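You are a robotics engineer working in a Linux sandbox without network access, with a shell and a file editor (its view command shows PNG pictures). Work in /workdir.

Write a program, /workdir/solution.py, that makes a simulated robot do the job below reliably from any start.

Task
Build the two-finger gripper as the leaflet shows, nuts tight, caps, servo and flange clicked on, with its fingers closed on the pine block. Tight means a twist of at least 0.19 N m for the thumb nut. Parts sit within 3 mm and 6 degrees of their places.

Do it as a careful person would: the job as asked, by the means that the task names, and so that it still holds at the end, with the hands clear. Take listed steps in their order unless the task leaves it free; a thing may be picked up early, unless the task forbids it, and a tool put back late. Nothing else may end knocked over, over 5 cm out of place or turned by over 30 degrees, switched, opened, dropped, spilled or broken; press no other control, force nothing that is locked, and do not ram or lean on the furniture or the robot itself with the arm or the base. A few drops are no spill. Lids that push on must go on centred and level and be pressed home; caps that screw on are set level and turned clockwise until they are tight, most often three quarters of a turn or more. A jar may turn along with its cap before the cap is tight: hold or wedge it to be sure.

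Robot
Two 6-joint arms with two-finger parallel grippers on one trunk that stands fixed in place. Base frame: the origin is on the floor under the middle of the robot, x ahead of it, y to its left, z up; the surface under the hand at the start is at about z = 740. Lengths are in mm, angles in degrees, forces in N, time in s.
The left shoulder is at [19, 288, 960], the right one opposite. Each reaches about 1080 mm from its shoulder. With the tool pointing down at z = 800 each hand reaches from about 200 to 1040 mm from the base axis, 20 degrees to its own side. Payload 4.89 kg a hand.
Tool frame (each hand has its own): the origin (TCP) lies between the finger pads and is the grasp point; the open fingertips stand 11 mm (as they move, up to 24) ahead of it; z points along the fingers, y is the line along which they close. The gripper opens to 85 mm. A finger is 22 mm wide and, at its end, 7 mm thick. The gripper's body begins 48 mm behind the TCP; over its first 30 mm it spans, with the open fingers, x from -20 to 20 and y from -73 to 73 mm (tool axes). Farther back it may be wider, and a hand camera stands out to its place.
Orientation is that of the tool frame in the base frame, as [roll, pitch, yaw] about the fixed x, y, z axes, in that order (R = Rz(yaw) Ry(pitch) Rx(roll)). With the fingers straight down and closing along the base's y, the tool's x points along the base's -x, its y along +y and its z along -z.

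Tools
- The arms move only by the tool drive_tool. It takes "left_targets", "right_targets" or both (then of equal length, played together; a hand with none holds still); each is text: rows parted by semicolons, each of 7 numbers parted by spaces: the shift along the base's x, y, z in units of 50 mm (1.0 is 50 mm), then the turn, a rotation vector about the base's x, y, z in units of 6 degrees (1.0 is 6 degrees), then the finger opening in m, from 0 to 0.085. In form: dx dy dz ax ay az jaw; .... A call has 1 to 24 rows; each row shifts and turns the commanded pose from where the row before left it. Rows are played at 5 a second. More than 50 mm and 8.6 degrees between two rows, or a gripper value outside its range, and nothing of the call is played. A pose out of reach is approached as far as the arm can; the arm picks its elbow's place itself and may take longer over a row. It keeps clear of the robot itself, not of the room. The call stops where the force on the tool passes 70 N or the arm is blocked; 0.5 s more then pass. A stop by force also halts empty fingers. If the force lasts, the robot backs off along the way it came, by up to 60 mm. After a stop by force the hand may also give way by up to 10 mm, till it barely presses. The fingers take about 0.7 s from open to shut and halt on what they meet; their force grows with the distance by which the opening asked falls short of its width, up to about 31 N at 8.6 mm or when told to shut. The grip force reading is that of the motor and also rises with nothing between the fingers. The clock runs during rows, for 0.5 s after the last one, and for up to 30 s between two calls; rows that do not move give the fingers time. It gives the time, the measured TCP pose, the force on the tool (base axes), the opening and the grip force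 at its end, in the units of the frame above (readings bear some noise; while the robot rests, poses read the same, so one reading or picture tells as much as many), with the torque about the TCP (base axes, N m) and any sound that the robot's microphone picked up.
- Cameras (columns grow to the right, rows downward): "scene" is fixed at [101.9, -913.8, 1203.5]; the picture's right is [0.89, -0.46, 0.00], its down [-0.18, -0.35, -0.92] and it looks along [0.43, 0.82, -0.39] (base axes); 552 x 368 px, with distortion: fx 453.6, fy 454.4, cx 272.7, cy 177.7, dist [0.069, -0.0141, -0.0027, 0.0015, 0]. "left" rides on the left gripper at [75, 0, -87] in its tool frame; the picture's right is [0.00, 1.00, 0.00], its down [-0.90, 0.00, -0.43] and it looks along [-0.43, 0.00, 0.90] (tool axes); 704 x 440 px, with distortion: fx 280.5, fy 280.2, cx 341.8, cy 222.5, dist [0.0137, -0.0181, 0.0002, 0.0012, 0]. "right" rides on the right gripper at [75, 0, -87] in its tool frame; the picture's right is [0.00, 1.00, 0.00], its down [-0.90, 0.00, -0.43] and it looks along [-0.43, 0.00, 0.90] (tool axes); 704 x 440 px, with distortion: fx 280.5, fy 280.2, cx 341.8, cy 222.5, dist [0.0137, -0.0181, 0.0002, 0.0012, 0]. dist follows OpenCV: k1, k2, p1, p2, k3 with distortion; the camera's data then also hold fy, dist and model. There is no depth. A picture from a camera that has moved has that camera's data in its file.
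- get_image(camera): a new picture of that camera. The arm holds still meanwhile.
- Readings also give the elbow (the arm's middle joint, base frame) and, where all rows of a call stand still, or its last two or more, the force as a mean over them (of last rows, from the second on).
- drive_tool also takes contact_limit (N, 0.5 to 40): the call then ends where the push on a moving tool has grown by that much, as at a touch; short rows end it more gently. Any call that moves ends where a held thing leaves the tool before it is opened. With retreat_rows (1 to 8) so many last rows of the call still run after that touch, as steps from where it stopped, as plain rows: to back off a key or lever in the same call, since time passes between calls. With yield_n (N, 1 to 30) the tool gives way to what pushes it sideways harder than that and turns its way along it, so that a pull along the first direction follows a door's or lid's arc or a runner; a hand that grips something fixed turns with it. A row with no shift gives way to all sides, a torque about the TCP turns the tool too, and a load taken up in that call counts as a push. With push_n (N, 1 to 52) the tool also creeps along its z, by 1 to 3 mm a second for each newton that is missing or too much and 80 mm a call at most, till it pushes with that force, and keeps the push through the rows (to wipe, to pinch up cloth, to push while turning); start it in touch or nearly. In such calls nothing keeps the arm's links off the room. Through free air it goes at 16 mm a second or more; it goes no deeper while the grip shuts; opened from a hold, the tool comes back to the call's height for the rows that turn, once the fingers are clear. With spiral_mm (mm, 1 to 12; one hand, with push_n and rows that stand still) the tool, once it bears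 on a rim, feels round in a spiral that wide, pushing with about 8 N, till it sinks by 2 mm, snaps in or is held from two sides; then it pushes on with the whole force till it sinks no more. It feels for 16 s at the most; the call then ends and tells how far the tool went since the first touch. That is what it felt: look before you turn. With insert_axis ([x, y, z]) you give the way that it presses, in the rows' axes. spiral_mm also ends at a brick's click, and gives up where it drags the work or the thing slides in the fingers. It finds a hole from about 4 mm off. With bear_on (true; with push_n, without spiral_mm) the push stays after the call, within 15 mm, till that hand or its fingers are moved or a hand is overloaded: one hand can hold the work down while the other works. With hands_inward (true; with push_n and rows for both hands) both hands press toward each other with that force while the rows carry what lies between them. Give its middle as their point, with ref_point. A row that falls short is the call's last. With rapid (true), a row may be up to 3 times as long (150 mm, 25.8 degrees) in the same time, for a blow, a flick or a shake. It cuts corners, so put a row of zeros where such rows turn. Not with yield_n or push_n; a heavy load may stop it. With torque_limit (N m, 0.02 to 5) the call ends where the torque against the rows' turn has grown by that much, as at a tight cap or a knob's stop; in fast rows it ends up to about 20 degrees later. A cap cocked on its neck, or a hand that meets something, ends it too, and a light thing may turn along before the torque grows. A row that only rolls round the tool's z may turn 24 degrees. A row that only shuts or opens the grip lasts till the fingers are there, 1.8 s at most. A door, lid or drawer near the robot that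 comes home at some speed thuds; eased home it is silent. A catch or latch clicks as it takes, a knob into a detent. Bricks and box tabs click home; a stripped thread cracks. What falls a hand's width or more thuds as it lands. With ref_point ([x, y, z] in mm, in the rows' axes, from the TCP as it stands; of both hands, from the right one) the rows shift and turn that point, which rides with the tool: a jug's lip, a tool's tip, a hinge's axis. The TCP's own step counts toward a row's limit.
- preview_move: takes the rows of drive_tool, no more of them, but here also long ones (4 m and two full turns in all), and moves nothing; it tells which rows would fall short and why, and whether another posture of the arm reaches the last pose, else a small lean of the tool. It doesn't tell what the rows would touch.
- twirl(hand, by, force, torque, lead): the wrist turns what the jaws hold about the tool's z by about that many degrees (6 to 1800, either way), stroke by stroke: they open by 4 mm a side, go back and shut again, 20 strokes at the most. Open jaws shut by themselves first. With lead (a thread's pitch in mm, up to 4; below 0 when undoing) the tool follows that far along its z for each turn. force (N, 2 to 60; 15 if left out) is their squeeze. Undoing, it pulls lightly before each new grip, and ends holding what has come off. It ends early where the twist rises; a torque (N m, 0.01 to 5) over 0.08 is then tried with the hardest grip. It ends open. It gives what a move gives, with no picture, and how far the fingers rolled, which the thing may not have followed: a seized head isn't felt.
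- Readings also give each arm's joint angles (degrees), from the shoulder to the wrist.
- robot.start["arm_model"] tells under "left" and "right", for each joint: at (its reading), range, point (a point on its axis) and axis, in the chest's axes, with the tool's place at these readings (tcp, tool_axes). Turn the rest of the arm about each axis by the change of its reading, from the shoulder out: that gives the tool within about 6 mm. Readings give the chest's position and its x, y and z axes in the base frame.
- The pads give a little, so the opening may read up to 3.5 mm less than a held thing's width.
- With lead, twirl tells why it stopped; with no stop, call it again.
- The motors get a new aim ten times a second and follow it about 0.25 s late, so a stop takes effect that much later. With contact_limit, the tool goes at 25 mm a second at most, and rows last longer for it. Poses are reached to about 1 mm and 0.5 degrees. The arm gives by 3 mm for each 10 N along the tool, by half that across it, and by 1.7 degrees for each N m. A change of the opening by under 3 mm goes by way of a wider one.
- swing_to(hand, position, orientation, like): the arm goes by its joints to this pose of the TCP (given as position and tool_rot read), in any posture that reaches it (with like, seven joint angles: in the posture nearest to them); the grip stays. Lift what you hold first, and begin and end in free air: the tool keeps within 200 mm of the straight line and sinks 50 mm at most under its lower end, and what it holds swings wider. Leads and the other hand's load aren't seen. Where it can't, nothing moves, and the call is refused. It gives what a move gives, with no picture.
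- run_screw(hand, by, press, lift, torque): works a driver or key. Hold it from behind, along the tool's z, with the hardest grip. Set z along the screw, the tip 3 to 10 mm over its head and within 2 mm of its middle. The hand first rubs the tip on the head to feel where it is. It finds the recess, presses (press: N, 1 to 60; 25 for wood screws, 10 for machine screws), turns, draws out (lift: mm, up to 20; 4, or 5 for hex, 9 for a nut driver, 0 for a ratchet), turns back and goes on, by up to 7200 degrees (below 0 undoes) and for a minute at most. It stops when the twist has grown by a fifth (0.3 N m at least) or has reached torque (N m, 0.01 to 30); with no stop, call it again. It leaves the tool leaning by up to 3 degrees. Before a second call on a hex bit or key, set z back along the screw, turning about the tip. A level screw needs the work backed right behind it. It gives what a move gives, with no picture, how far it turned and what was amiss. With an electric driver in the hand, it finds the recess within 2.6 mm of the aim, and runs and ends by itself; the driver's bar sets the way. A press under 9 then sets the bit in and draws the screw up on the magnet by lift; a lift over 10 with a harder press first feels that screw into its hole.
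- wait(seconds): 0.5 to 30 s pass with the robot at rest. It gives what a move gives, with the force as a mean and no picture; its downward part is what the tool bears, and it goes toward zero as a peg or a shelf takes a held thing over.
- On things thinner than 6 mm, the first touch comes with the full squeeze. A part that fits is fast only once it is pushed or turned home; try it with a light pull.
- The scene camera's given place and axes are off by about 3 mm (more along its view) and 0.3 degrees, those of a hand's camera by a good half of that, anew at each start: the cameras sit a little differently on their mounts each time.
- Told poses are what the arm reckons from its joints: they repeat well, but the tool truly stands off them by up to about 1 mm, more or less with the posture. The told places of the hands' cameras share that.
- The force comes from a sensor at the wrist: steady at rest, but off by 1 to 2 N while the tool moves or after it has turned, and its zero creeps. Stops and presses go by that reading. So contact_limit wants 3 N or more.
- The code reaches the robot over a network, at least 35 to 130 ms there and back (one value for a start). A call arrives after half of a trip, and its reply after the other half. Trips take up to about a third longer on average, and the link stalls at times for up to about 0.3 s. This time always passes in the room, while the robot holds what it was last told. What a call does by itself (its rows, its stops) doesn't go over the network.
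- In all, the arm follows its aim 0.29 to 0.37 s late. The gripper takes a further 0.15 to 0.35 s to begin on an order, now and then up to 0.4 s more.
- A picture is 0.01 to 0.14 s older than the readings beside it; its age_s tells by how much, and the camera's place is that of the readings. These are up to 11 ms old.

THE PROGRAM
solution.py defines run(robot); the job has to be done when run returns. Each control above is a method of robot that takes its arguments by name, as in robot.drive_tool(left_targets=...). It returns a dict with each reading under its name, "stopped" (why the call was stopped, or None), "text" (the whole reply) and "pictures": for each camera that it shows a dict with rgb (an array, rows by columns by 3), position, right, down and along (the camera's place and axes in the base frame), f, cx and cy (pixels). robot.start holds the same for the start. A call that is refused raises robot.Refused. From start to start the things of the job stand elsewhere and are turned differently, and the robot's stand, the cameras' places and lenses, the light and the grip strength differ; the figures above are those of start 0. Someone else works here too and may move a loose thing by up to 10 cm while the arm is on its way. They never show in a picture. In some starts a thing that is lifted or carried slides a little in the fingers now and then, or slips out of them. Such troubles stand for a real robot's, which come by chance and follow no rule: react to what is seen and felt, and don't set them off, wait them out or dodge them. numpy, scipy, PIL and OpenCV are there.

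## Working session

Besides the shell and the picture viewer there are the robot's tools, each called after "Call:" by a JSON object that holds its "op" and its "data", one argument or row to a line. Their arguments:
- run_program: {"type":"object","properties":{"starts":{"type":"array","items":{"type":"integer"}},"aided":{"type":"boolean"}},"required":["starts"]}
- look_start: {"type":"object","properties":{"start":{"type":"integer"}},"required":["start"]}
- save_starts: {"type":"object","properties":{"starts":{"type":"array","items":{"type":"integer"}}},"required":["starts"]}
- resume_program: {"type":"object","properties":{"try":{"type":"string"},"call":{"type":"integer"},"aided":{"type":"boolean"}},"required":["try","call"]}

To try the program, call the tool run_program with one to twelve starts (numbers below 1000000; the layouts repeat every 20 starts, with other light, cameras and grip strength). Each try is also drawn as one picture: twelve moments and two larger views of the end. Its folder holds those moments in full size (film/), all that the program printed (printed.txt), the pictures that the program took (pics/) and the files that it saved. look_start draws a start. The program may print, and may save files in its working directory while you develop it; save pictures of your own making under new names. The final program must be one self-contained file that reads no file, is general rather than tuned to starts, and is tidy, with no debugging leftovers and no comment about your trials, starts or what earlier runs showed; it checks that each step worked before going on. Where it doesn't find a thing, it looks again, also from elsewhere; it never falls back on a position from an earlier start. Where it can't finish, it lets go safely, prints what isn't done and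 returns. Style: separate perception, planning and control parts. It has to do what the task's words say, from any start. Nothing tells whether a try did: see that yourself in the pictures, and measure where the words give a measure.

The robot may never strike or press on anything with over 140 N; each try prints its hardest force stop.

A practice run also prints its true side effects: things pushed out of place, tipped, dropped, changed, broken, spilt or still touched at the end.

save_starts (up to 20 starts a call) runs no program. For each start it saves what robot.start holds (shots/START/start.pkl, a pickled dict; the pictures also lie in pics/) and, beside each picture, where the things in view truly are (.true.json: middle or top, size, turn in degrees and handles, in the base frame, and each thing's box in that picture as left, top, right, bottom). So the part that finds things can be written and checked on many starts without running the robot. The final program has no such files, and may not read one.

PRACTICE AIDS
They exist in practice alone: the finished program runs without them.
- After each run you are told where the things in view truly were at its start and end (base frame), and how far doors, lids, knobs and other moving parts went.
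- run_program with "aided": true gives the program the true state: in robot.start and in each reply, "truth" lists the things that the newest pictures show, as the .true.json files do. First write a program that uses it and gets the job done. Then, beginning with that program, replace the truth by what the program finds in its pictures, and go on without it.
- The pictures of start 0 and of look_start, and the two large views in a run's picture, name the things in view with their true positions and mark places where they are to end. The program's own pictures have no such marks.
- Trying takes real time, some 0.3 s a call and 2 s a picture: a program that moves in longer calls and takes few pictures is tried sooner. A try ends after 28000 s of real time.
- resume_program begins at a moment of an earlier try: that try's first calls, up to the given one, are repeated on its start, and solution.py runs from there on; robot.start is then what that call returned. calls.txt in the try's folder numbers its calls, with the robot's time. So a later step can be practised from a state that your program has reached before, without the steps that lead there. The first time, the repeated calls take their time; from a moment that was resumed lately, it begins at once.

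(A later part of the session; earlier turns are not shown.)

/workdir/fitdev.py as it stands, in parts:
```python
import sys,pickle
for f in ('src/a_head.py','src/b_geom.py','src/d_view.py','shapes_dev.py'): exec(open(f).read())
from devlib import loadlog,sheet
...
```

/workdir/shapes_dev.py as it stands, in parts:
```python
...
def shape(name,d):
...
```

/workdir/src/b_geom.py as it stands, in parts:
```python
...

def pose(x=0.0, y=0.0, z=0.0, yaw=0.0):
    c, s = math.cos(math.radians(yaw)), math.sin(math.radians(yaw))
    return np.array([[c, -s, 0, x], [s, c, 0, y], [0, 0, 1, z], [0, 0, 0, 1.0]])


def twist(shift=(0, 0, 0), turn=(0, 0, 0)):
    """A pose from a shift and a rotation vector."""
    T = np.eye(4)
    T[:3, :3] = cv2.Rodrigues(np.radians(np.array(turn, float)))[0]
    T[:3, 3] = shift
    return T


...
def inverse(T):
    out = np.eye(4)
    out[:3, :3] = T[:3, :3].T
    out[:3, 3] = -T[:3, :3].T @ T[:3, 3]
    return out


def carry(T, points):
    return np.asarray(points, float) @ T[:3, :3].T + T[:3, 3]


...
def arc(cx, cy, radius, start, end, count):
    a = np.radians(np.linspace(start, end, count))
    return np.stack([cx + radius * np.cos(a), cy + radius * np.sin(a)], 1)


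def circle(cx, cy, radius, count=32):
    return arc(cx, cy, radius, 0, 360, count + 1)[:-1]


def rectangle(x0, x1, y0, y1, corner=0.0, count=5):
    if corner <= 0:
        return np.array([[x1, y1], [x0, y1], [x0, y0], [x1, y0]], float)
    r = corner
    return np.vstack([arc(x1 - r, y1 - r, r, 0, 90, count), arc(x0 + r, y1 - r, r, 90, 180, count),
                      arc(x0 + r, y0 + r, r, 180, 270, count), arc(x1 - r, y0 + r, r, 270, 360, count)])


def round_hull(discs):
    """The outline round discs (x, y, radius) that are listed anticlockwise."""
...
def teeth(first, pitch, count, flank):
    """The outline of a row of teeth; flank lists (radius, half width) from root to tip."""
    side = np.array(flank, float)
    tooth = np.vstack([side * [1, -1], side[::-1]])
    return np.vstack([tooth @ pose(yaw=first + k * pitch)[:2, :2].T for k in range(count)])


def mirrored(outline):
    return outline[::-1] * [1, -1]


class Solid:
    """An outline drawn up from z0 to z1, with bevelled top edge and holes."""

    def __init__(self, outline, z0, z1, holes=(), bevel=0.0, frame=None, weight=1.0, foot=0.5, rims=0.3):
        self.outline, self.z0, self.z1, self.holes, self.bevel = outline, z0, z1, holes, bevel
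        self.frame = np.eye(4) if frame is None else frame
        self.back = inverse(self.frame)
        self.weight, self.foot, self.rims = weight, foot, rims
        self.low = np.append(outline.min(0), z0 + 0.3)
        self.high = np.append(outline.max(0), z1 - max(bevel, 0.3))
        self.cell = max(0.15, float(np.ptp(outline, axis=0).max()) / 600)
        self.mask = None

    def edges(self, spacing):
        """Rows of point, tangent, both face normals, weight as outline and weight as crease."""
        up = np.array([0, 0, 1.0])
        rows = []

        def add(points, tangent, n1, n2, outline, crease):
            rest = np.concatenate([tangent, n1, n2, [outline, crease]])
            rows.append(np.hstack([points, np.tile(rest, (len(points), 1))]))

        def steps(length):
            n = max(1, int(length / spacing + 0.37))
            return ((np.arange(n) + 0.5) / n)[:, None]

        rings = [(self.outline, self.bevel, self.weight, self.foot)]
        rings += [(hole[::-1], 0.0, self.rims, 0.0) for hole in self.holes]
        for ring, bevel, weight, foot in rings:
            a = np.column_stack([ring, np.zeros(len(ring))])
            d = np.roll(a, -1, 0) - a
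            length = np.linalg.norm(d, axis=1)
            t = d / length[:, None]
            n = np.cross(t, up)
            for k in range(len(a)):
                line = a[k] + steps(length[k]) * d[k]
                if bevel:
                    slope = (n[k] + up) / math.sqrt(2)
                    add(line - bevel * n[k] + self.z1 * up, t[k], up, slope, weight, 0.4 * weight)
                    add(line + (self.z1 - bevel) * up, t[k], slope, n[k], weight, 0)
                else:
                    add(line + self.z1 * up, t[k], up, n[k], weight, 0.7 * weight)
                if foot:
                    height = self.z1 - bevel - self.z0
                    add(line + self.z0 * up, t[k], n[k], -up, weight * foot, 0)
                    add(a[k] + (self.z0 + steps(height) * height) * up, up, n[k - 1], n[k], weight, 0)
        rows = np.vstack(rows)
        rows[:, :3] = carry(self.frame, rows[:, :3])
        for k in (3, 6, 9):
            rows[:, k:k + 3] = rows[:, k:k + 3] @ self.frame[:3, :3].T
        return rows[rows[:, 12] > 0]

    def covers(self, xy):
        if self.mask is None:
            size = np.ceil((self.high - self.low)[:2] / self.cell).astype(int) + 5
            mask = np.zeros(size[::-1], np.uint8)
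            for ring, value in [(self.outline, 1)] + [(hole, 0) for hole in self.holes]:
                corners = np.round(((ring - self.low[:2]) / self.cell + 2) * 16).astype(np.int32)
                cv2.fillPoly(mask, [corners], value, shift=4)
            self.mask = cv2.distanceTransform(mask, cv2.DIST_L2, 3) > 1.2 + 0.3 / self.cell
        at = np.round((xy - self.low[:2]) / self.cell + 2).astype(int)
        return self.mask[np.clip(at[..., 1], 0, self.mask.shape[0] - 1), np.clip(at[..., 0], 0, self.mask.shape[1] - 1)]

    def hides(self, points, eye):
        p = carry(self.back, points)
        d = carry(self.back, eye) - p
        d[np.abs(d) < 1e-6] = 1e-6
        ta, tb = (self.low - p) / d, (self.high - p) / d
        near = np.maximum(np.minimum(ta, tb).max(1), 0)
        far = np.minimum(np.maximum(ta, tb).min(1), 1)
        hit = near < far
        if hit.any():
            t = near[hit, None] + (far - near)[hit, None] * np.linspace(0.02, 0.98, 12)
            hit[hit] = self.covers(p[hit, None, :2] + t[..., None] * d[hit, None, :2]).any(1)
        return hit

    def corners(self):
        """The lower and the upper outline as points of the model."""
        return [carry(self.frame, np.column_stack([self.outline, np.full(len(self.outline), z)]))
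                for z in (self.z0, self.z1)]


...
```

View /workdir/tmp/f.png

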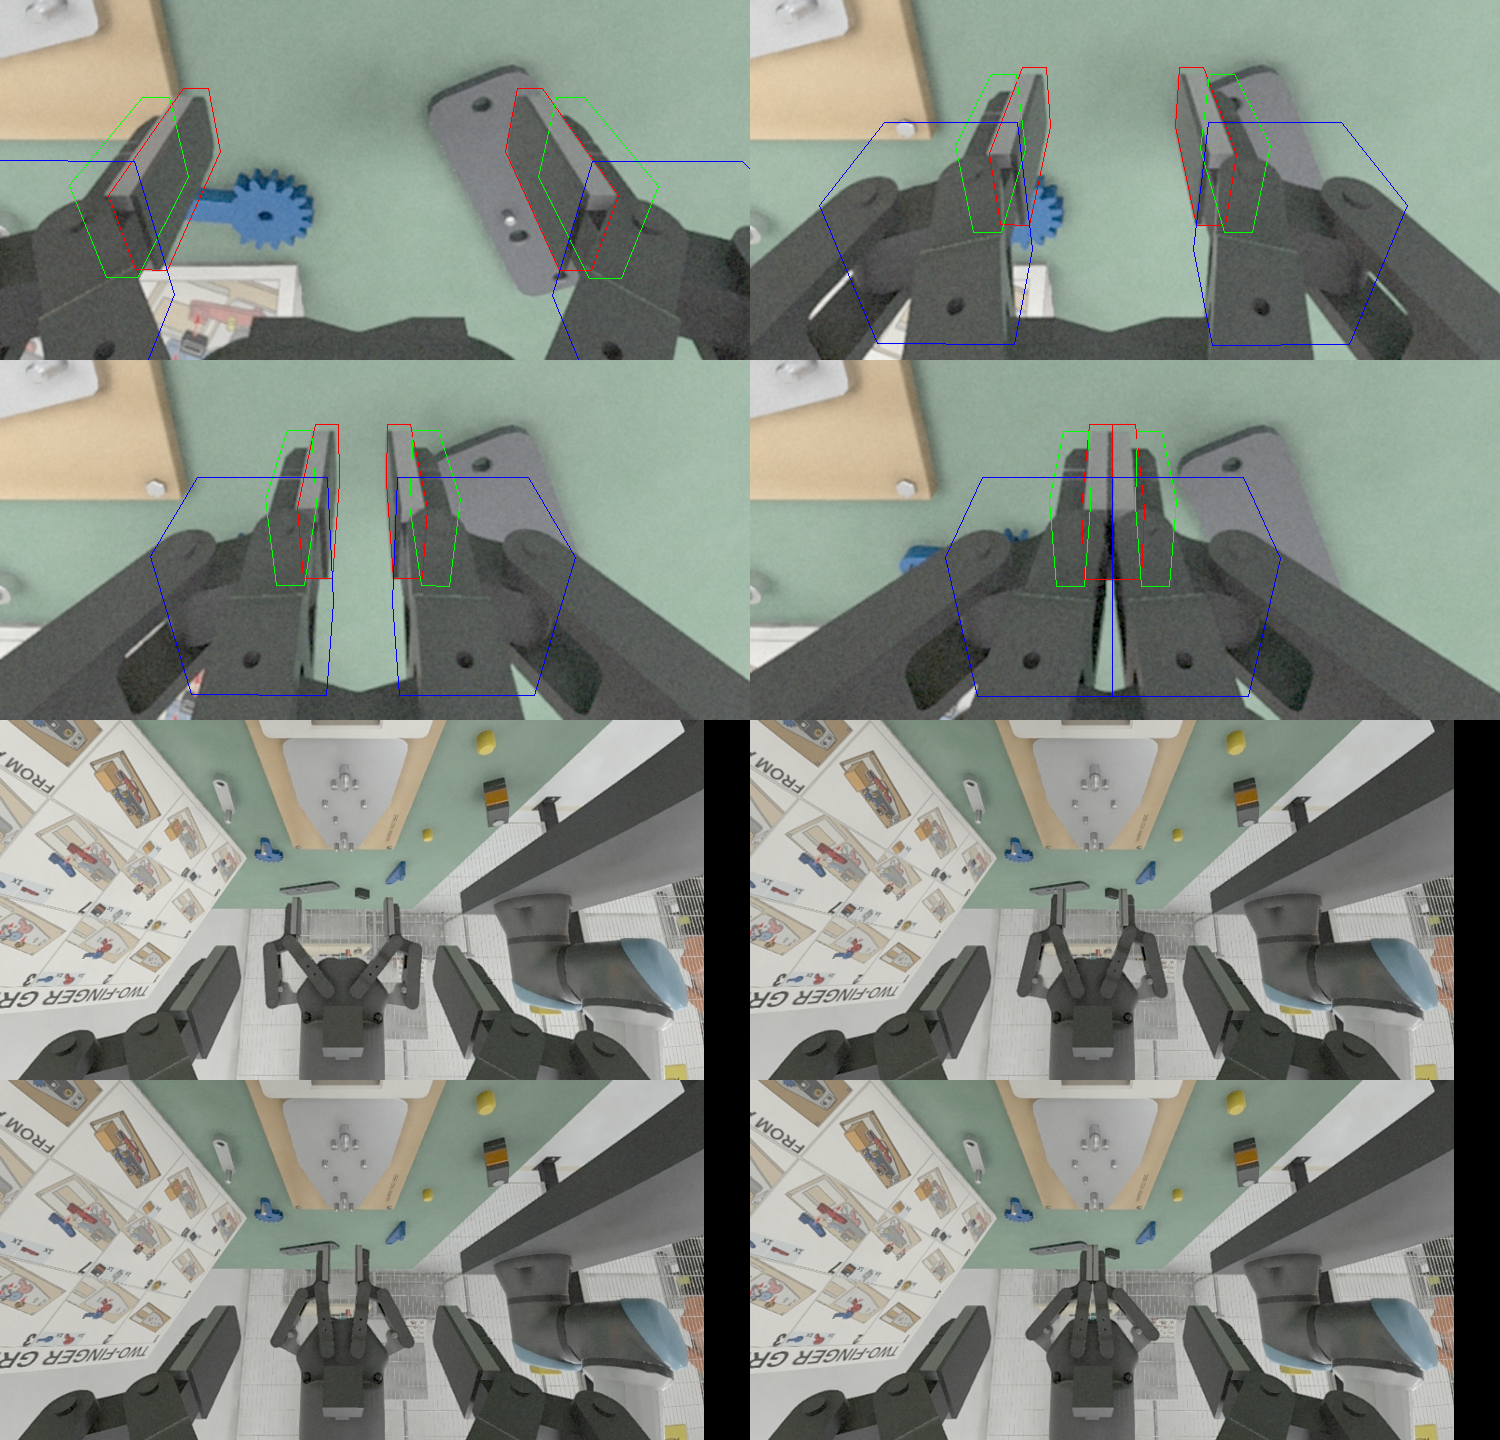

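```bash
cd /workdir; python - <<'E'
s=open('src/b_geom.py').read()
s=s[:s.index('class Solid:')]
s+='''class Solid:
    """An outline drawn up from z0 to z1, with bevelled top edge and holes.

    weight, foot and rims tell how far its edges, its lowest edge and its holes' rims are trusted.
    """

    def __init__(self, outline, z0, z1, paint=None, holes=(), bevel=0.0, frame=None, weight=1.0, foot=0.5, rims=0.3):
        self.outline, self.z0, self.z1, self.paint, self.holes, self.bevel = outline, z0, z1, paint, holes, bevel
        self.upright = frame is None
        self.frame = np.eye(4) if frame is None else frame
        self.back = inverse(self.frame)
        self.weight, self.foot, self.rims = weight, foot, rims
        self.low = np.append(outline.min(0), z0 + 0.3)
        self.high = np.append(outline.max(0), z1 - max(bevel, 0.3))
        self.cell = max(0.15, float(np.ptp(outline, axis=0).max()) / 600)
        self.convex = len(cv2.convexHull(outline.astype(np.float32))) > 0.9 * len(outline)
        mask = np.zeros(np.ceil((self.high - self.low)[1::-1] / self.cell).astype(int) + 5, np.uint8)
        for ring, value in [(outline, 1)] + [(hole, 0) for hole in holes]:
            fill(mask, (ring - self.low[:2]) / self.cell + 2, value)
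        self.mask = cv2.distanceTransform(mask, cv2.DIST_L2, 3) > 1.2 + 0.3 / self.cell

    def at_height(self, ring, z):
        return carry(self.frame, np.column_stack([ring, np.full(len(ring), z)]))

    def edges(self, spacing):
        """Rows of point, tangent, both face normals, weight as outline and weight as crease."""
        up = np.array([0, 0, 1.0])
        rows = []

        def add(points, tangent, n1, n2, outline, crease):
            rest = np.concatenate([tangent, n1, n2, [outline, crease]])
            rows.append(np.hstack([points, np.tile(rest, (len(points), 1))]))

        def steps(length):
            n = max(1, int(length / spacing + 0.37))
            return ((np.arange(n) + 0.5) / n)[:, None]

        rings = [(self.outline, self.bevel, self.weight, True)]
        rings += [(hole[::-1], 0.0, self.rims, False) for hole in self.holes]
        for ring, bevel, weight, outer in rings:
            a = np.column_stack([ring, np.zeros(len(ring))])
            d = np.roll(a, -1, 0) - a
            length = np.linalg.norm(d, axis=1)
            t = d / length[:, None]
            n = np.cross(t, up)
            height = self.z1 - bevel - self.z0
            for k in range(len(a)):
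                line = a[k] + steps(length[k]) * d[k]
                if bevel:
                    slope = (n[k] + up) / math.sqrt(2)
                    add(line - bevel * n[k] + self.z1 * up, t[k], up, slope, weight, 0.4 * weight)
                    add(line + (self.z1 - bevel) * up, t[k], slope, n[k], weight, 0)
                else:
                    add(line + self.z1 * up, t[k], up, n[k], weight, 0.7 * weight)
                if outer:
                    add(line + self.z0 * up, t[k], n[k], -up, weight * self.foot, 0)
                    add(a[k] + (self.z0 + steps(height) * height) * up, up, n[k - 1], n[k], weight, 0)
        rows = np.vstack(rows)
        rows[:, :3] = carry(self.frame, rows[:, :3])
        for k in (3, 6, 9):
            rows[:, k:k + 3] = rows[:, k:k + 3] @ self.frame[:3, :3].T
        return rows[rows[:, 12] > 0]

    def covers(self, xy):
        at = np.round((xy - self.low[:2]) / self.cell + 2).astype(int)
        rows, columns = self.mask.shape
        return self.mask[np.clip(at[..., 1], 0, rows - 1), np.clip(at[..., 0], 0, columns - 1)]

    def hides(self, points, eye):
        p = carry(self.back, points)
        d = carry(self.back, eye) - p
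        d[np.abs(d) < 1e-6] = 1e-6
        ta, tb = (self.low - p) / d, (self.high - p) / d
        near = np.maximum(np.minimum(ta, tb).max(1), 0)
        far = np.minimum(np.maximum(ta, tb).min(1), 1)
        hit = near < far
        if hit.any():
            t = near[hit, None] + (far - near)[hit, None] * np.linspace(0.02, 0.98, 12)
            hit[hit] = self.covers(p[hit, None, :2] + t[..., None] * d[hit, None, :2]).any(1)
        return hit

    def skin(self, spacing):
        """Points all over the faces that a hand coming from above can meet."""
        rim = np.vstack([subdivided(ring, spacing) for ring in [self.outline, *self.holes]])
        if not self.upright:
            layers = np.linspace(self.z0, self.z1, 2 + int((self.z1 - self.z0) / spacing))
            return np.vstack([self.at_height(rim, z) for z in layers])
        grid = np.mgrid[self.low[0]:self.high[0]:2 * spacing, self.low[1]:self.high[1]:2 * spacing].reshape(2, -1).T
        return self.at_height(np.vstack([rim, grid[self.covers(grid)]]), self.z1)


class Model:
    """A rigid thing made of solids, listed from the bottom up."""

    def __init__(self, solids, spacing=1.2):
        self.solids = solids
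        rows = np.vstack([solid.edges(spacing) for solid in solids])
        self.points, self.tangents, self.n1, self.n2 = (rows[:, k:k + 3] for k in (0, 3, 6, 9))
        self.as_outline, self.as_crease = rows[:, 12], rows[:, 13]
        self.skin = np.vstack([solid.skin(2 * spacing) for solid in solids])
        self.corners = np.vstack([s.at_height(s.outline, z) for s in solids for z in (s.z0, s.z1)])
        self.low, self.high = self.corners.min(0), self.corners.max(0)
        self.middle = (self.low + self.high) / 2
        self.radius = float(np.linalg.norm(self.corners[:, :2] - self.middle[:2], axis=1).max())

    def hides(self, points, eye):
        hidden = np.zeros(len(points), bool)
        for solid in self.solids:
            hidden |= solid.hides(points, eye)
        return hidden

    def seen_from(self, eye):
        """Indices and weights of the edge samples that show from a point of the model's frame."""
        sight = eye - self.points
        a, b = (self.n1 * sight).sum(1) > 0, (self.n2 * sight).sum(1) > 0
        weight = np.where(a != b, self.as_outline, self.as_crease * a)
        index = np.flatnonzero(weight > 0)
        index = index[~self.hides(self.points[index], eye)]
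        return index, weight[index]

    def draw(self, canvas, to_pixels, paint=None):
        """Paints the model as seen from above: flat in one paint, or in its own with holes open."""
        for solid in self.solids:
            colour = paint or solid.paint
            heights = np.linspace(solid.z0, solid.z1, 2 if solid.convex else 4)
            layers = [to_pixels(solid.at_height(solid.outline, z)) for z in heights]
            if solid.convex:
                layers = [cv2.convexHull(np.vstack(layers).astype(np.float32))[:, 0]]
            for layer in layers:
                fill(canvas, layer, colour)
            if paint is None and solid.paint != DARK:
                for hole in solid.holes:
                    fill(canvas, to_pixels(solid.at_height(hole, solid.z1)), HOLE)
        return canvas
'''
s=s.replace('''def mirrored(outline):
    return outline[::-1] * [1, -1]
''','''def mirrored(outline):
    return outline[::-1] * [1, -1]


def subdivided(ring, spacing):
    closed = np.vstack([ring, ring[:1]])
    run = np.append(0, np.cumsum(np.linalg.norm(np.diff(closed, axis=0), axis=1)))
    at = np.arange(0, run[-1], spacing)
    return np.column_stack([np.interp(at, run, closed[:, k]) for k in (0, 1)])


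def fill(canvas, polygon, value):
    cv2.fillPoly(canvas, [np.round(polygon * 16).astype(np.int32)], int(value), shift=4)
''')
s=s.replace('''def pose(x=0.0''','''GREEN, RED, BLUE, WARM, PALE, METAL, DARK, HOLE = range(1, 9)


def pose(x=0.0''',1)
open('src/b_geom.py','w').write(s)
E
cat > src/c_kit.py <<'E'
# ======================================================================================
# The kit. The bed's frame lies on the table between the gear pins, with x toward the
# pocket and y toward the blue finger. A part's frame lies in its underside.
# ======================================================================================

PLATE, LINK_TOP, FINGER_TOP, SHOULDER, COVER_TOP, NEST_TOP = 16.3, 26.3, 36.3, 27.2, 35.2, 26.7
GEAR_PIN, LINK_PIN, PINION_PIN, FLANGE_PINS = (0.0, 24.0), (37.05, 12.0), (-37.1, 12.0), (-116.1, 12.0)
STUDS, POCKET = (-82.1, 58.05), 164.3
LINK_LENGTH, BLADE = 55.0, (98.6, 13.9)
OPEN_ANGLE, SHUT_ANGLE = 42.0, 30.0
BLUE_TOOTH, RED_TOOTH, GEAR_PITCH, PINION_PITCH = 60.0, 63.75, 22.5, 36.0


def pin(x, y, radius, z0, z1, paint=METAL, weight=0.6, bevel=1.0):
    return Solid(circle(x, y, radius, 20), z0, z1, paint, bevel=bevel, weight=weight, foot=0.3)


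def bed_model():
    half = np.vstack([arc(82, 46, 14, 0, 90, 4), [[-5, 58], [-125.8, 27], [-128.5, 24.5], [-130, 20]]])
    solids = [Solid(rectangle(-150, 230, -87.9, 87.9), 0, 10, WARM, foot=0, weight=0.7),
              Solid(np.vstack([half, mirrored(half)]), 10, PLATE, METAL, foot=0),
              Solid(rectangle(106.1, 222.2, -70, 70, 6), 10, NEST_TOP, METAL, foot=0, rims=0,
                    holes=[rectangle(116, 212.6, -29, 29)]),
              pin(*PINION_PIN, 4, PLATE, LINK_TOP, weight=1)]
    for side in (1, -1):
        for (x, y), top in ((GEAR_PIN, LINK_TOP), (LINK_PIN, LINK_TOP), (FLANGE_PINS, 30.6)):
            solids.append(pin(x, side * y, 4, PLATE, top, weight=1))
    for x in STUDS:
        solids += [pin(x, 0, 6, PLATE, SHOULDER, weight=1, bevel=0), pin(x, 0, 3.9, SHOULDER, 43.55, weight=1)]
    return Model(solids, 2.0)


def gear_model(first_tooth, paint):
    neck = math.degrees(math.asin(8 / 20.4))
    outline = np.vstack([arc(LINK_LENGTH, 0, 8, -90, 90, 11), arc(0, 0, 20.4, neck, first_tooth - 10, 5),
                         teeth(first_tooth, GEAR_PITCH, 12, [(20.3, 2.5), (23.5, 2.43), (26.5, 1.07)]),
                         arc(0, 0, 20.4, first_tooth + 11 * GEAR_PITCH + 10, 360 - neck, 4)])
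    return Model([Solid(outline, 0, 10, paint, holes=[circle(0, 0, 4.6)]), pin(LINK_LENGTH, 0, 4, 10, 28.5)])


def link_model():
    outline = round_hull([(0, 0, 8), (LINK_LENGTH, 0, 8)])
    return Model([Solid(outline, 0, 10, METAL, holes=[circle(0, 0, 4.6)]), pin(LINK_LENGTH, 0, 4, 10, 28.5)])


def pinion_model():
    outline = teeth(0, PINION_PITCH, 10, [(11.3, 2.08), (14.5, 2.39), (17.4, 1.05)])
    return Model([Solid(outline, 0, 10, WARM), pin(0, 0, 4.9, 10, 25.3, WARM)])


def finger_model(paint, flip):
    outline = flip(round_hull([(0, 0, 9.45), (111.5, 13.8, 5.95), (37, 12, 9.45)]))
    blade = flip(rectangle(BLADE[0] - 15.35, BLADE[0] + 15.35, BLADE[1] - 3.5, BLADE[1] + 3.5))
    return Model([Solid(outline, 0, 10, paint, holes=[flip(circle(0, 0, 4.6)), flip(circle(37, 12, 4.6))]),
                  Solid(blade, 10, 32, paint, foot=0.2)])


def cover_model():
    holes = [circle(-82.1, 0, 4.6), circle(58, 0, 4.8), circle(*PINION_PIN, 5.7)]
    return Model([Solid(rectangle(-94, 70, -27, 27, 12), 0, 8, DARK, holes=holes, rims=0.6),
                  pin(-15, 12, 3, 8, 14.8)], 1.6)


def servo_model():
    outline = rectangle(-11.4, 30.4, -11.45, 11.45, 1.5, 3)
    return Model([Solid(outline, 0, 10, DARK, weight=0.7), Solid(outline, 10, 24, WARM, foot=0, weight=0.5),
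                  Solid(outline, 24, 39.7, DARK, foot=0), pin(0, 0, 6.7, 39.7, 41.5, PALE, 1.5, 0)])


def flange_model():
    upright = twist((-10.2, 0, 26), (0, -90, 0))
    return Model([Solid(circle(0, 0, 12), 7.7, 11.4, METAL, frame=upright, weight=0.3),
                  Solid(circle(0, 0, 26, 48), 0, 7.7, METAL, frame=upright, foot=1),
                  Solid(rectangle(-10.2, 9.8, -22, 22), 0, 26, METAL, rims=1,
                        holes=[circle(0, y, 4.6) for y in (12, -12)])])


class Kind:
    """A kind of part. period is the turn after which it looks the same, 0 if it is round.

    A grasp is (x, y, yaw, width, height of the fingertips, cost); a yaw of None stands for any.
    """

    def __init__(self, name, model, grasps, period=360.0):
        self.name, self.model, self.grasps, self.period = name, model, grasps, period
        self.paint = model.solids[0].paint


def along(xs, width, tips):
    return [(x, 0, 0, width, tips, abs(x - xs[0]) / 5) for x in xs]


def finger_grasps(side):
    return [(37.47, side * 8.96, side * 8.85, 25.2, 1.5, 0), (BLADE[0], side * BLADE[1], 0, 7, 13, 12)]


RED_GEAR = Kind("red gear link", gear_model(RED_TOOTH, RED), along((35, 39, 45), 16, 1.5))
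BLUE_GEAR = Kind("blue gear link", gear_model(BLUE_TOOTH, BLUE), along((35, 39, 45), 16, 1.5))
LINK = Kind("plain link", link_model(), along((27, 32, 22, 38, 45), 16, 1.5))
PINION = Kind("drive pinion", pinion_model(), [(0, 0, None, 9.8, 12, 0)], PINION_PITCH)
COVER = Kind("gear cover", cover_model(), along((-12, -25, 1, -40, 16), 54, 1.5))
NUT = Kind("thumb nut", Model([Solid(circle(0, 0, 12.85, 48), 0, 18, WARM, [circle(0, 0, 4.4)], foot=0, rims=0.7)]),
           [(0, 0, None, 25.7, 4, 0), (0, 0, None, 25.7, 11.5, 6)], 0)
FLANGE = Kind("flange", flange_model(), [(2.5, 0, 0, 44, 6, 0), (2.5, 0, 0, 44, 13, 2), (2.5, 0, 0, 44, 19, 6)])
SERVO = Kind("servo", servo_model(), [(9.5, 0, 0, 22.9, 14, 0), (9.5, 0, 90, 41.8, 14, 3), (9.5, 0, 0, 22.9, 28, 5)])
RED_FINGER = Kind("red finger", finger_model(RED, np.array), finger_grasps(1))
BLUE_FINGER = Kind("blue finger", finger_model(BLUE, mirrored), finger_grasps(-1))
CAP = Kind("pivot cap", Model([Solid(circle(0, 0, 8, 40), 0, 15.5, WARM, bevel=1.9)]), [(0, 0, None, 16, 3, 0)], 0)
PAD = Kind("finger pad", Model([Solid(rectangle(-21, 21, -9.9, 9.9, 3), 0, 24, DARK,
                                      [rectangle(-16.2, 16.2, -4.25, 4.25)], rims=0.5)]),
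           [(0, 0, 0, 19.8, 6, 0), (0, 0, 0, 19.8, 13, 2), (0, 0, 90, 42, 6, 3), (0, 0, 90, 42, 13, 5)], 180.0)
BLOCK = Kind("pine block", Model([Solid(rectangle(-46.5, 46.5, -27.5, 27.5), 0, 93, WARM)], 2.5),
             along((0, 18, -18), 55, 62), 180.0)
KINDS = (RED_GEAR, BLUE_GEAR, LINK, PINION, COVER, NUT, FLANGE, SERVO, RED_FINGER, BLUE_FINGER, CAP, PAD, BLOCK)

BED = bed_model()
LEAFLET = Model([Solid(np.array([[0, 0], [282, 0], [141, 276.0]]), -214, 214, METAL, foot=1,
                       frame=twist(turn=(90, 0, 0)))], 4.0)
LEAFLET_FOOT = Model([Solid(rectangle(0, 120, -214, 214), 0, 1, METAL)], 20.0)


# The hand's frame lies in the TCP with z up the fingers and the camera toward -x.
TOOL_TO_HAND = np.diag([-1.0, 1.0, -1.0, 1.0])
WIDE_OPEN = 85.0


def tip_reach(opening):
    """How far the fingertips stand ahead of the TCP."""
    return math.sqrt(57.15 ** 2 - (opening / 2 - 5.5) ** 2) - 32.4


def hand_boxes(narrow, wide):
    """Boxes (x0, x1, y0, y1, z0, z1) that hold the hand at all openings between the two."""
    tip = -tip_reach(narrow)
    boxes = [(-20, 20, -36, 36, 48, 78), (-20, 20, -73, 73, 52, 78), (-45, 45, -45, 45, 78, 200),
             (-100, -30, -28, 28, 66, 120), (-65, 65, -65, 65, 170, 300)]
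    for half_x, inner, outer, low, high in ((11, 0, 7.5, 0, 38), (8, 0, 14, 5, 38), (19.5, -1, 17, 38, 70),
                                            (14, 0, 32, 42, 70)):
        y0, y1 = narrow / 2 + inner, wide / 2 + outer
        boxes += [(-half_x, half_x, y0, y1, tip + low, tip + high), (-half_x, half_x, -y1, -y0, tip + low, tip + high)]
    return np.array(boxes, float)
E
cat > src/d_view.py <<'E'
# ======================================================================================
# Perception: pictures and the fitting of models to their edges
# ======================================================================================

def ramp(value, start, end):
    return np.clip((value - start) / (end - start), 0, 1)


def log_colours(rgb):
    """Red and blue against green, and the brightness, as logarithms."""
    level = np.log(rgb + 6)
    return level[..., 0] - level[..., 1], level[..., 2] - level[..., 1], level.mean(-1)


class View:
    """A picture with its lens; place is the camera's pose (x right, y down, z along)."""

    def __init__(self, picture, place, hand, opening):
        self.rgb = np.ascontiguousarray(picture["rgb"][..., :3])
        self.height, self.width = self.rgb.shape[:2]
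        self.focal = np.array([picture["f"], picture.get("fy", picture["f"])], float)
        self.centre = np.array([picture["cx"], picture["cy"]], float)
        self.lens = np.array(picture.get("dist", np.zeros(5)), float)
        self.place, self.hand, self.opening = place, hand, opening
        smooth = cv2.GaussianBlur(self.rgb.astype(np.float32), (0, 0), 0.6)
        root = np.sqrt(smooth + 12)
        self.tones = root + 0.8 * (root - root.mean(2, keepdims=True))
        self.free = ~self._own_fingers()
        self.paints = None

    def _own_fingers(self):
        canvas = np.zeros((self.height, self.width), np.uint8)
        boxes = hand_boxes(self.opening, self.opening)[5:]
        lumps = [list(itertools.product(b[:2], b[2:4], b[4:])) for b in boxes]
        lumps += [lump + [(x, math.copysign(y, lump[0][1]), 62) for x in (-14, 14) for y in (30, 70)]
                  for lump in lumps[-2:]]
        lumps.append(list(itertools.product((-20, 20), (-25, 25), (56, 70))))
        for lump in lumps:
            fill(canvas, cv2.convexHull(self.project(carry(self.hand, lump)).astype(np.float32))[:, 0], 1)
        return cv2.dilate(canvas, np.ones((5, 5), np.uint8)) > 0

    def table_tint(self):
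        a, b, _ = log_colours(cv2.blur(self.rgb, (5, 5))[self.free].astype(np.float32))
        counts, a_bins, b_bins = np.histogram2d(a, b, 30, [[-0.55, 0.05], [-0.5, 0.1]])
        counts = cv2.GaussianBlur(counts * (a_bins[1:, None] + b_bins[None, 1:] < -0.2), (0, 0), 1)
        i, j = np.unravel_index(counts.argmax(), counts.shape)
        near = np.hypot(a - a_bins[i] - 0.01, b - b_bins[j] - 0.01) < 0.06
        return np.array([np.median(a[near]), np.median(b[near])])

    def sort_paints(self, tint):
        """How well each pixel goes with each paint, given the tint that the table has in this camera."""
        a, b, light = log_colours(cv2.GaussianBlur(self.rgb.astype(np.float32), (0, 0), 0.8))
        a, b = a - tint[0], b - tint[1]
        table = (np.hypot(a, b) < 0.07) & self.free
        light = light - np.median(light[table if table.sum() > 500 else self.free])
        depth = np.hypot(a - 0.23, b - 0.17)
        hue = np.degrees(np.arctan2(b - 0.17, a - 0.23))
        grey = ramp(depth, 0.2, 0.11)
        paints = {GREEN: ramp(np.hypot(a + 0.03, b + 0.02), 0.23, 0.15),
                  RED: ramp(depth, 0.45, 0.75) * ramp(np.abs(hue + 8), 32, 22),
                  BLUE: ramp(depth, 0.33, 0.55) * ramp(np.abs(hue - 142), 42, 30),
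                  WARM: ramp(depth, 0.2, 0.32) * ramp(np.abs(hue + 74), 42, 32),
                  PALE: grey * ramp(light, 0.0, 0.3), METAL: grey * ramp(light, -1.0, -0.6),
                  DARK: grey * ramp(light, 0.35, 0.1)}
        self.paints = {paint: share.astype(np.float32) for paint, share in paints.items()}

    def pixels(self, q):
        """Pixels of points given in the camera's frame; those out of its field land far outside."""
        depth = np.maximum(q[..., 2], 1e-3)
        x, y = q[..., 0] / depth, q[..., 1] / depth
        r = np.minimum(x * x + y * y, 3.0)
        k1, k2, p1, p2, k3 = self.lens
        gain = 1 + r * (k1 + r * (k2 + r * k3))
        xc, yc = np.clip(x, -2, 2), np.clip(y, -2, 2)
        uv = np.stack([x * gain + 2 * p1 * xc * yc + p2 * (r + 2 * xc * xc),
                       y * gain + 2 * p2 * xc * yc + p1 * (r + 2 * yc * yc)], -1)
        return np.clip(uv * self.focal + self.centre, -3000, 3000)

    def project(self, points):
        return self.pixels(carry(inverse(self.place), points))

    def on_level(self, uv, z):
        """The points at height z that these pixels look at."""
        matrix = np.array([[self.focal[0], 0, self.centre[0]], [0, self.focal[1], self.centre[1]], [0, 0, 1]])
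        flat = cv2.undistortPoints(np.array(uv, float).reshape(-1, 1, 2), matrix, self.lens).reshape(-1, 2)
        rays = np.column_stack([flat, np.ones(len(flat))]) @ self.place[:3, :3].T
        return self.place[:3, 3] + rays * ((z - self.place[2, 3]) / np.minimum(rays[:, 2:], -1e-3))

    def shows(self, uv, border=4, free=None):
        u, v = np.round(uv[..., 0]).astype(int), np.round(uv[..., 1]).astype(int)
        inside = (u >= border) & (u < self.width - border) & (v >= border) & (v < self.height - border)
        free = self.free if free is None else free
        return inside & free[np.clip(v, 0, self.height - 1), np.clip(u, 0, self.width - 1)]

    def covered_by(self, things):
        """The pixels that these (model, pose) pairs take up."""
        canvas = np.zeros((self.height, self.width), np.uint8)
        for model, T in things:
            model.draw(canvas, lambda points, T=T: self.project(carry(T, points)), 1)
        return canvas > 0


def sample(image, uv):
    uv = uv.astype(np.float32)
    return cv2.remap(image, uv[..., 0], uv[..., 1], cv2.INTER_LINEAR, borderMode=cv2.BORDER_REPLICATE)


class EdgeMatch:
    """The picture's edges next to those of a model that stands at a pose in the camera's frame."""

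    def __init__(self, view, model, T, reach, others=()):
        self.view = view
        index, weight = model.seen_from(inverse(T)[:3, 3])
        q = carry(T, model.points[index])
        uv = view.pixels(q)
        keep = view.shows(uv)
        for other, placed in others:
            back = inverse(placed)
            keep[keep] = ~other.hides(carry(back, q[keep]), back[:3, 3])
        along_edge = view.pixels(q + 0.2 * model.tangents[index] @ T[:3, :3].T) - uv
        size = np.linalg.norm(along_edge, axis=1)
        keep &= size > 0.02
        self.index, self.uv = index[keep], uv[keep]
        self.points = model.points[self.index]
        along_edge = along_edge[keep] / size[keep, None]
        self.normal = along_edge[:, ::-1] * [1, -1]
        self.expected = weight[keep] * np.minimum(1, size[keep] / size.max(initial=1e-6) * 2.5)
        self.offset = self.strength = self.weight = np.zeros(0)
        if len(self.index):
            self._search(along_edge, reach)

    def _search(self, along_edge, reach):
        half = int(math.ceil(reach * 2)) + 2
        steps = np.arange(-half, half + 1) * 0.5
        line = self.uv[:, None] + steps[:, None] * self.normal[:, None]
        profile = sum(sample(self.view.tones, line + k * along_edge[:, None]) for k in (-1.0, 0.0, 1.0)) / 3
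        slope = np.linalg.norm(profile[:, 2:] - profile[:, :-2], axis=2)
        steps = steps[1:-1]
        middle = slope[:, 1:-1]
        peaks = (middle >= slope[:, :-2]) & (middle > slope[:, 2:])
        merit = peaks * np.sqrt(middle) * np.exp(-0.5 * (steps[1:-1] / (1.1 * reach)) ** 2)
        best = merit.argmax(1) + 1
        rows = np.arange(len(best))
        a, b, c = slope[rows, best - 1], slope[rows, best], slope[rows, best + 1]
        self.offset = steps[best] + 0.25 * np.clip((a - c) / np.minimum(a - 2 * b + c, -1e-6), -1, 1)
        self.strength = np.where(merit.max(1) > 0, b * b / (b * b + 0.45 ** 2), 0)
        self.weight = self.expected * self.strength

    def errors(self, T):
        return ((self.view.pixels(carry(T, self.points)) - self.uv) * self.normal).sum(1) - self.offset

    def support(self, width=0.9):
        """How much of the expected edge length has an edge right on it, and that length."""
        return float((self.weight * np.exp(-0.5 * (self.offset / width) ** 2)).sum()), float(self.expected.sum())


def fit_edges(layout, spread, reaches=(5, 3, 2, 1.5), start=None):
    """Fits parameters so that models lie on the pictures' edges.

    layout(parameters) lists (view, model, pose in the camera's frame, hiding things); spread is
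    how far each parameter is expected from zero. Gives the parameters and the share of edges met.
    """
    spread = np.array(spread, float)
    x = np.zeros(len(spread)) if start is None else np.array(start, float)
    for reach in reaches:
        matches = [EdgeMatch(view, model, T, reach, others) for view, model, T, others in layout(x)]
        weight = np.concatenate([m.weight for m in matches])
        if weight.sum() < 3:
            return x, 0.0

        def errors(p, matches=matches):
            return np.concatenate([m.errors(item[2]) for m, item in zip(matches, layout(p))])

        base = errors(x)
        slopes = np.column_stack([(errors(x + 0.02 * e) - base) / 0.02 for e in np.eye(len(x))])
        step = np.zeros(len(x))
        for scale in (0.8, 0.5, 0.35, 0.25, 0.25):
            w = weight / (1 + ((base + slopes @ step) / (scale * reach)) ** 2)
            normal = slopes.T @ (slopes * w[:, None]) + np.diag(1 / spread ** 2)
            step = -np.linalg.solve(normal, slopes.T @ (w * base) + x / spread ** 2)
        x = x + step
    met = np.sum([EdgeMatch(view, model, T, 2, others).support() for view, model, T, others in layout(x)], 0)
    return x, met[0] / max(met[1], 1e-6)


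def fit_pose(views, model, T, spread, reaches=(5, 3, 2, 1.5), others=(), about=None):
    """Refines a pose; spread gives three shifts and three turns in the frame about (else the pose's own)."""
    about = T if about is None else about
    rest = inverse(about) @ T
    cameras = [inverse(view.place) for view in views]
    hiding = [[(other, camera @ placed) for other, placed in others] for camera in cameras]
    free = np.flatnonzero(spread)

    def moved(x):
        change = np.zeros(6)
        change[free] = x
        return about @ twist(change[:3], change[3:]) @ rest

    def layout(x):
        placed = moved(x)
        return [(view, model, camera @ placed, hide) for view, camera, hide in zip(views, cameras, hiding)]

    x, support = fit_edges(layout, np.array(spread, float)[free], reaches)
    return moved(x), support
E
cat > src/e_find.py <<'E'
# ======================================================================================
# Perception: finding things on the table
# ======================================================================================

class Chart:
    """The paints of one or more pictures, laid out on a level plane."""

    def __init__(self, views, level, low, high, cell, paints, free=None):
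        self.level, self.low, self.cell = level, np.array(low, float), cell
        x, y = np.meshgrid(np.arange(low[0], high[0], cell), np.arange(low[1], high[1], cell))
        points = np.stack([x, y, np.full_like(x, level)], -1)
        self.seen = np.zeros(x.shape, bool)
        self.shares = {paint: np.full(x.shape, float(paint != GREEN), np.float32) for paint in paints}
        for view in views:
            uv = view.project(points)
            shown = view.shows(uv, 1, free)
            self.seen |= shown
            for paint, share in self.shares.items():
                merge = np.maximum if paint == GREEN else np.minimum
                share[shown] = merge(share, sample(view.paints[paint], uv))[shown]
        for share in self.shares.values():
            share[~self.seen] = 0

    def stencil(self, model, T, eye, half):
        """The model's paints round its middle, as an eye sees them on this plane."""
        middle = carry(T, model.middle)

        def flat(p):
            return eye[:2] + (p[..., :2] - eye[:2]) * (self.level - eye[2]) / (p[..., 2:] - eye[2])

        canvas = np.zeros((2 * half + 1, 2 * half + 1), np.uint8)
        return model.draw(canvas, lambda points: (flat(carry(T, points)) - middle[:2]) / self.cell + half)

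    def match(self, model, floor, near, eye, yaws, half):
        """For each yaw the best (score, pose) of a model that stands on the floor near a point."""
        main = model.solids[0].paint
        image = np.dstack(list(self.shares.values()) + [self.seen.astype(np.float32)])
        found = []
        for yaw in yaws:
            T = pose(near[0], near[1], floor, yaw) @ pose(*-model.middle[:2])
            stencil = self.stencil(model, T, eye, half)
            body = ((stencil > 0) & (stencil != HOLE)).astype(np.uint8)
            ring = (cv2.dilate(body, np.ones((7, 7), np.uint8)) > 0) & (body == 0)
            layers = [(stencil == paint) / max(body.sum(), 1) - (paint == main) * ring / max(ring.sum(), 1)
                      for paint in self.shares]
            layers.append(-0.7 * (body / max(body.sum(), 1)))
            scores = cv2.matchTemplate(image, np.dstack(layers).astype(np.float32), cv2.TM_CCORR) + 0.7
            scores[scores < 0] = 0
            _, score, _, at = cv2.minMaxLoc(scores)
            x, y = self.low + (np.array(at) + half) * self.cell
            found.append((score, pose(x, y, floor, yaw) @ pose(*-model.middle[:2])))
        return found


def paints_of(model):
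    return list(dict.fromkeys(solid.paint for solid in model.solids))
E
```

```text
(no output)
```

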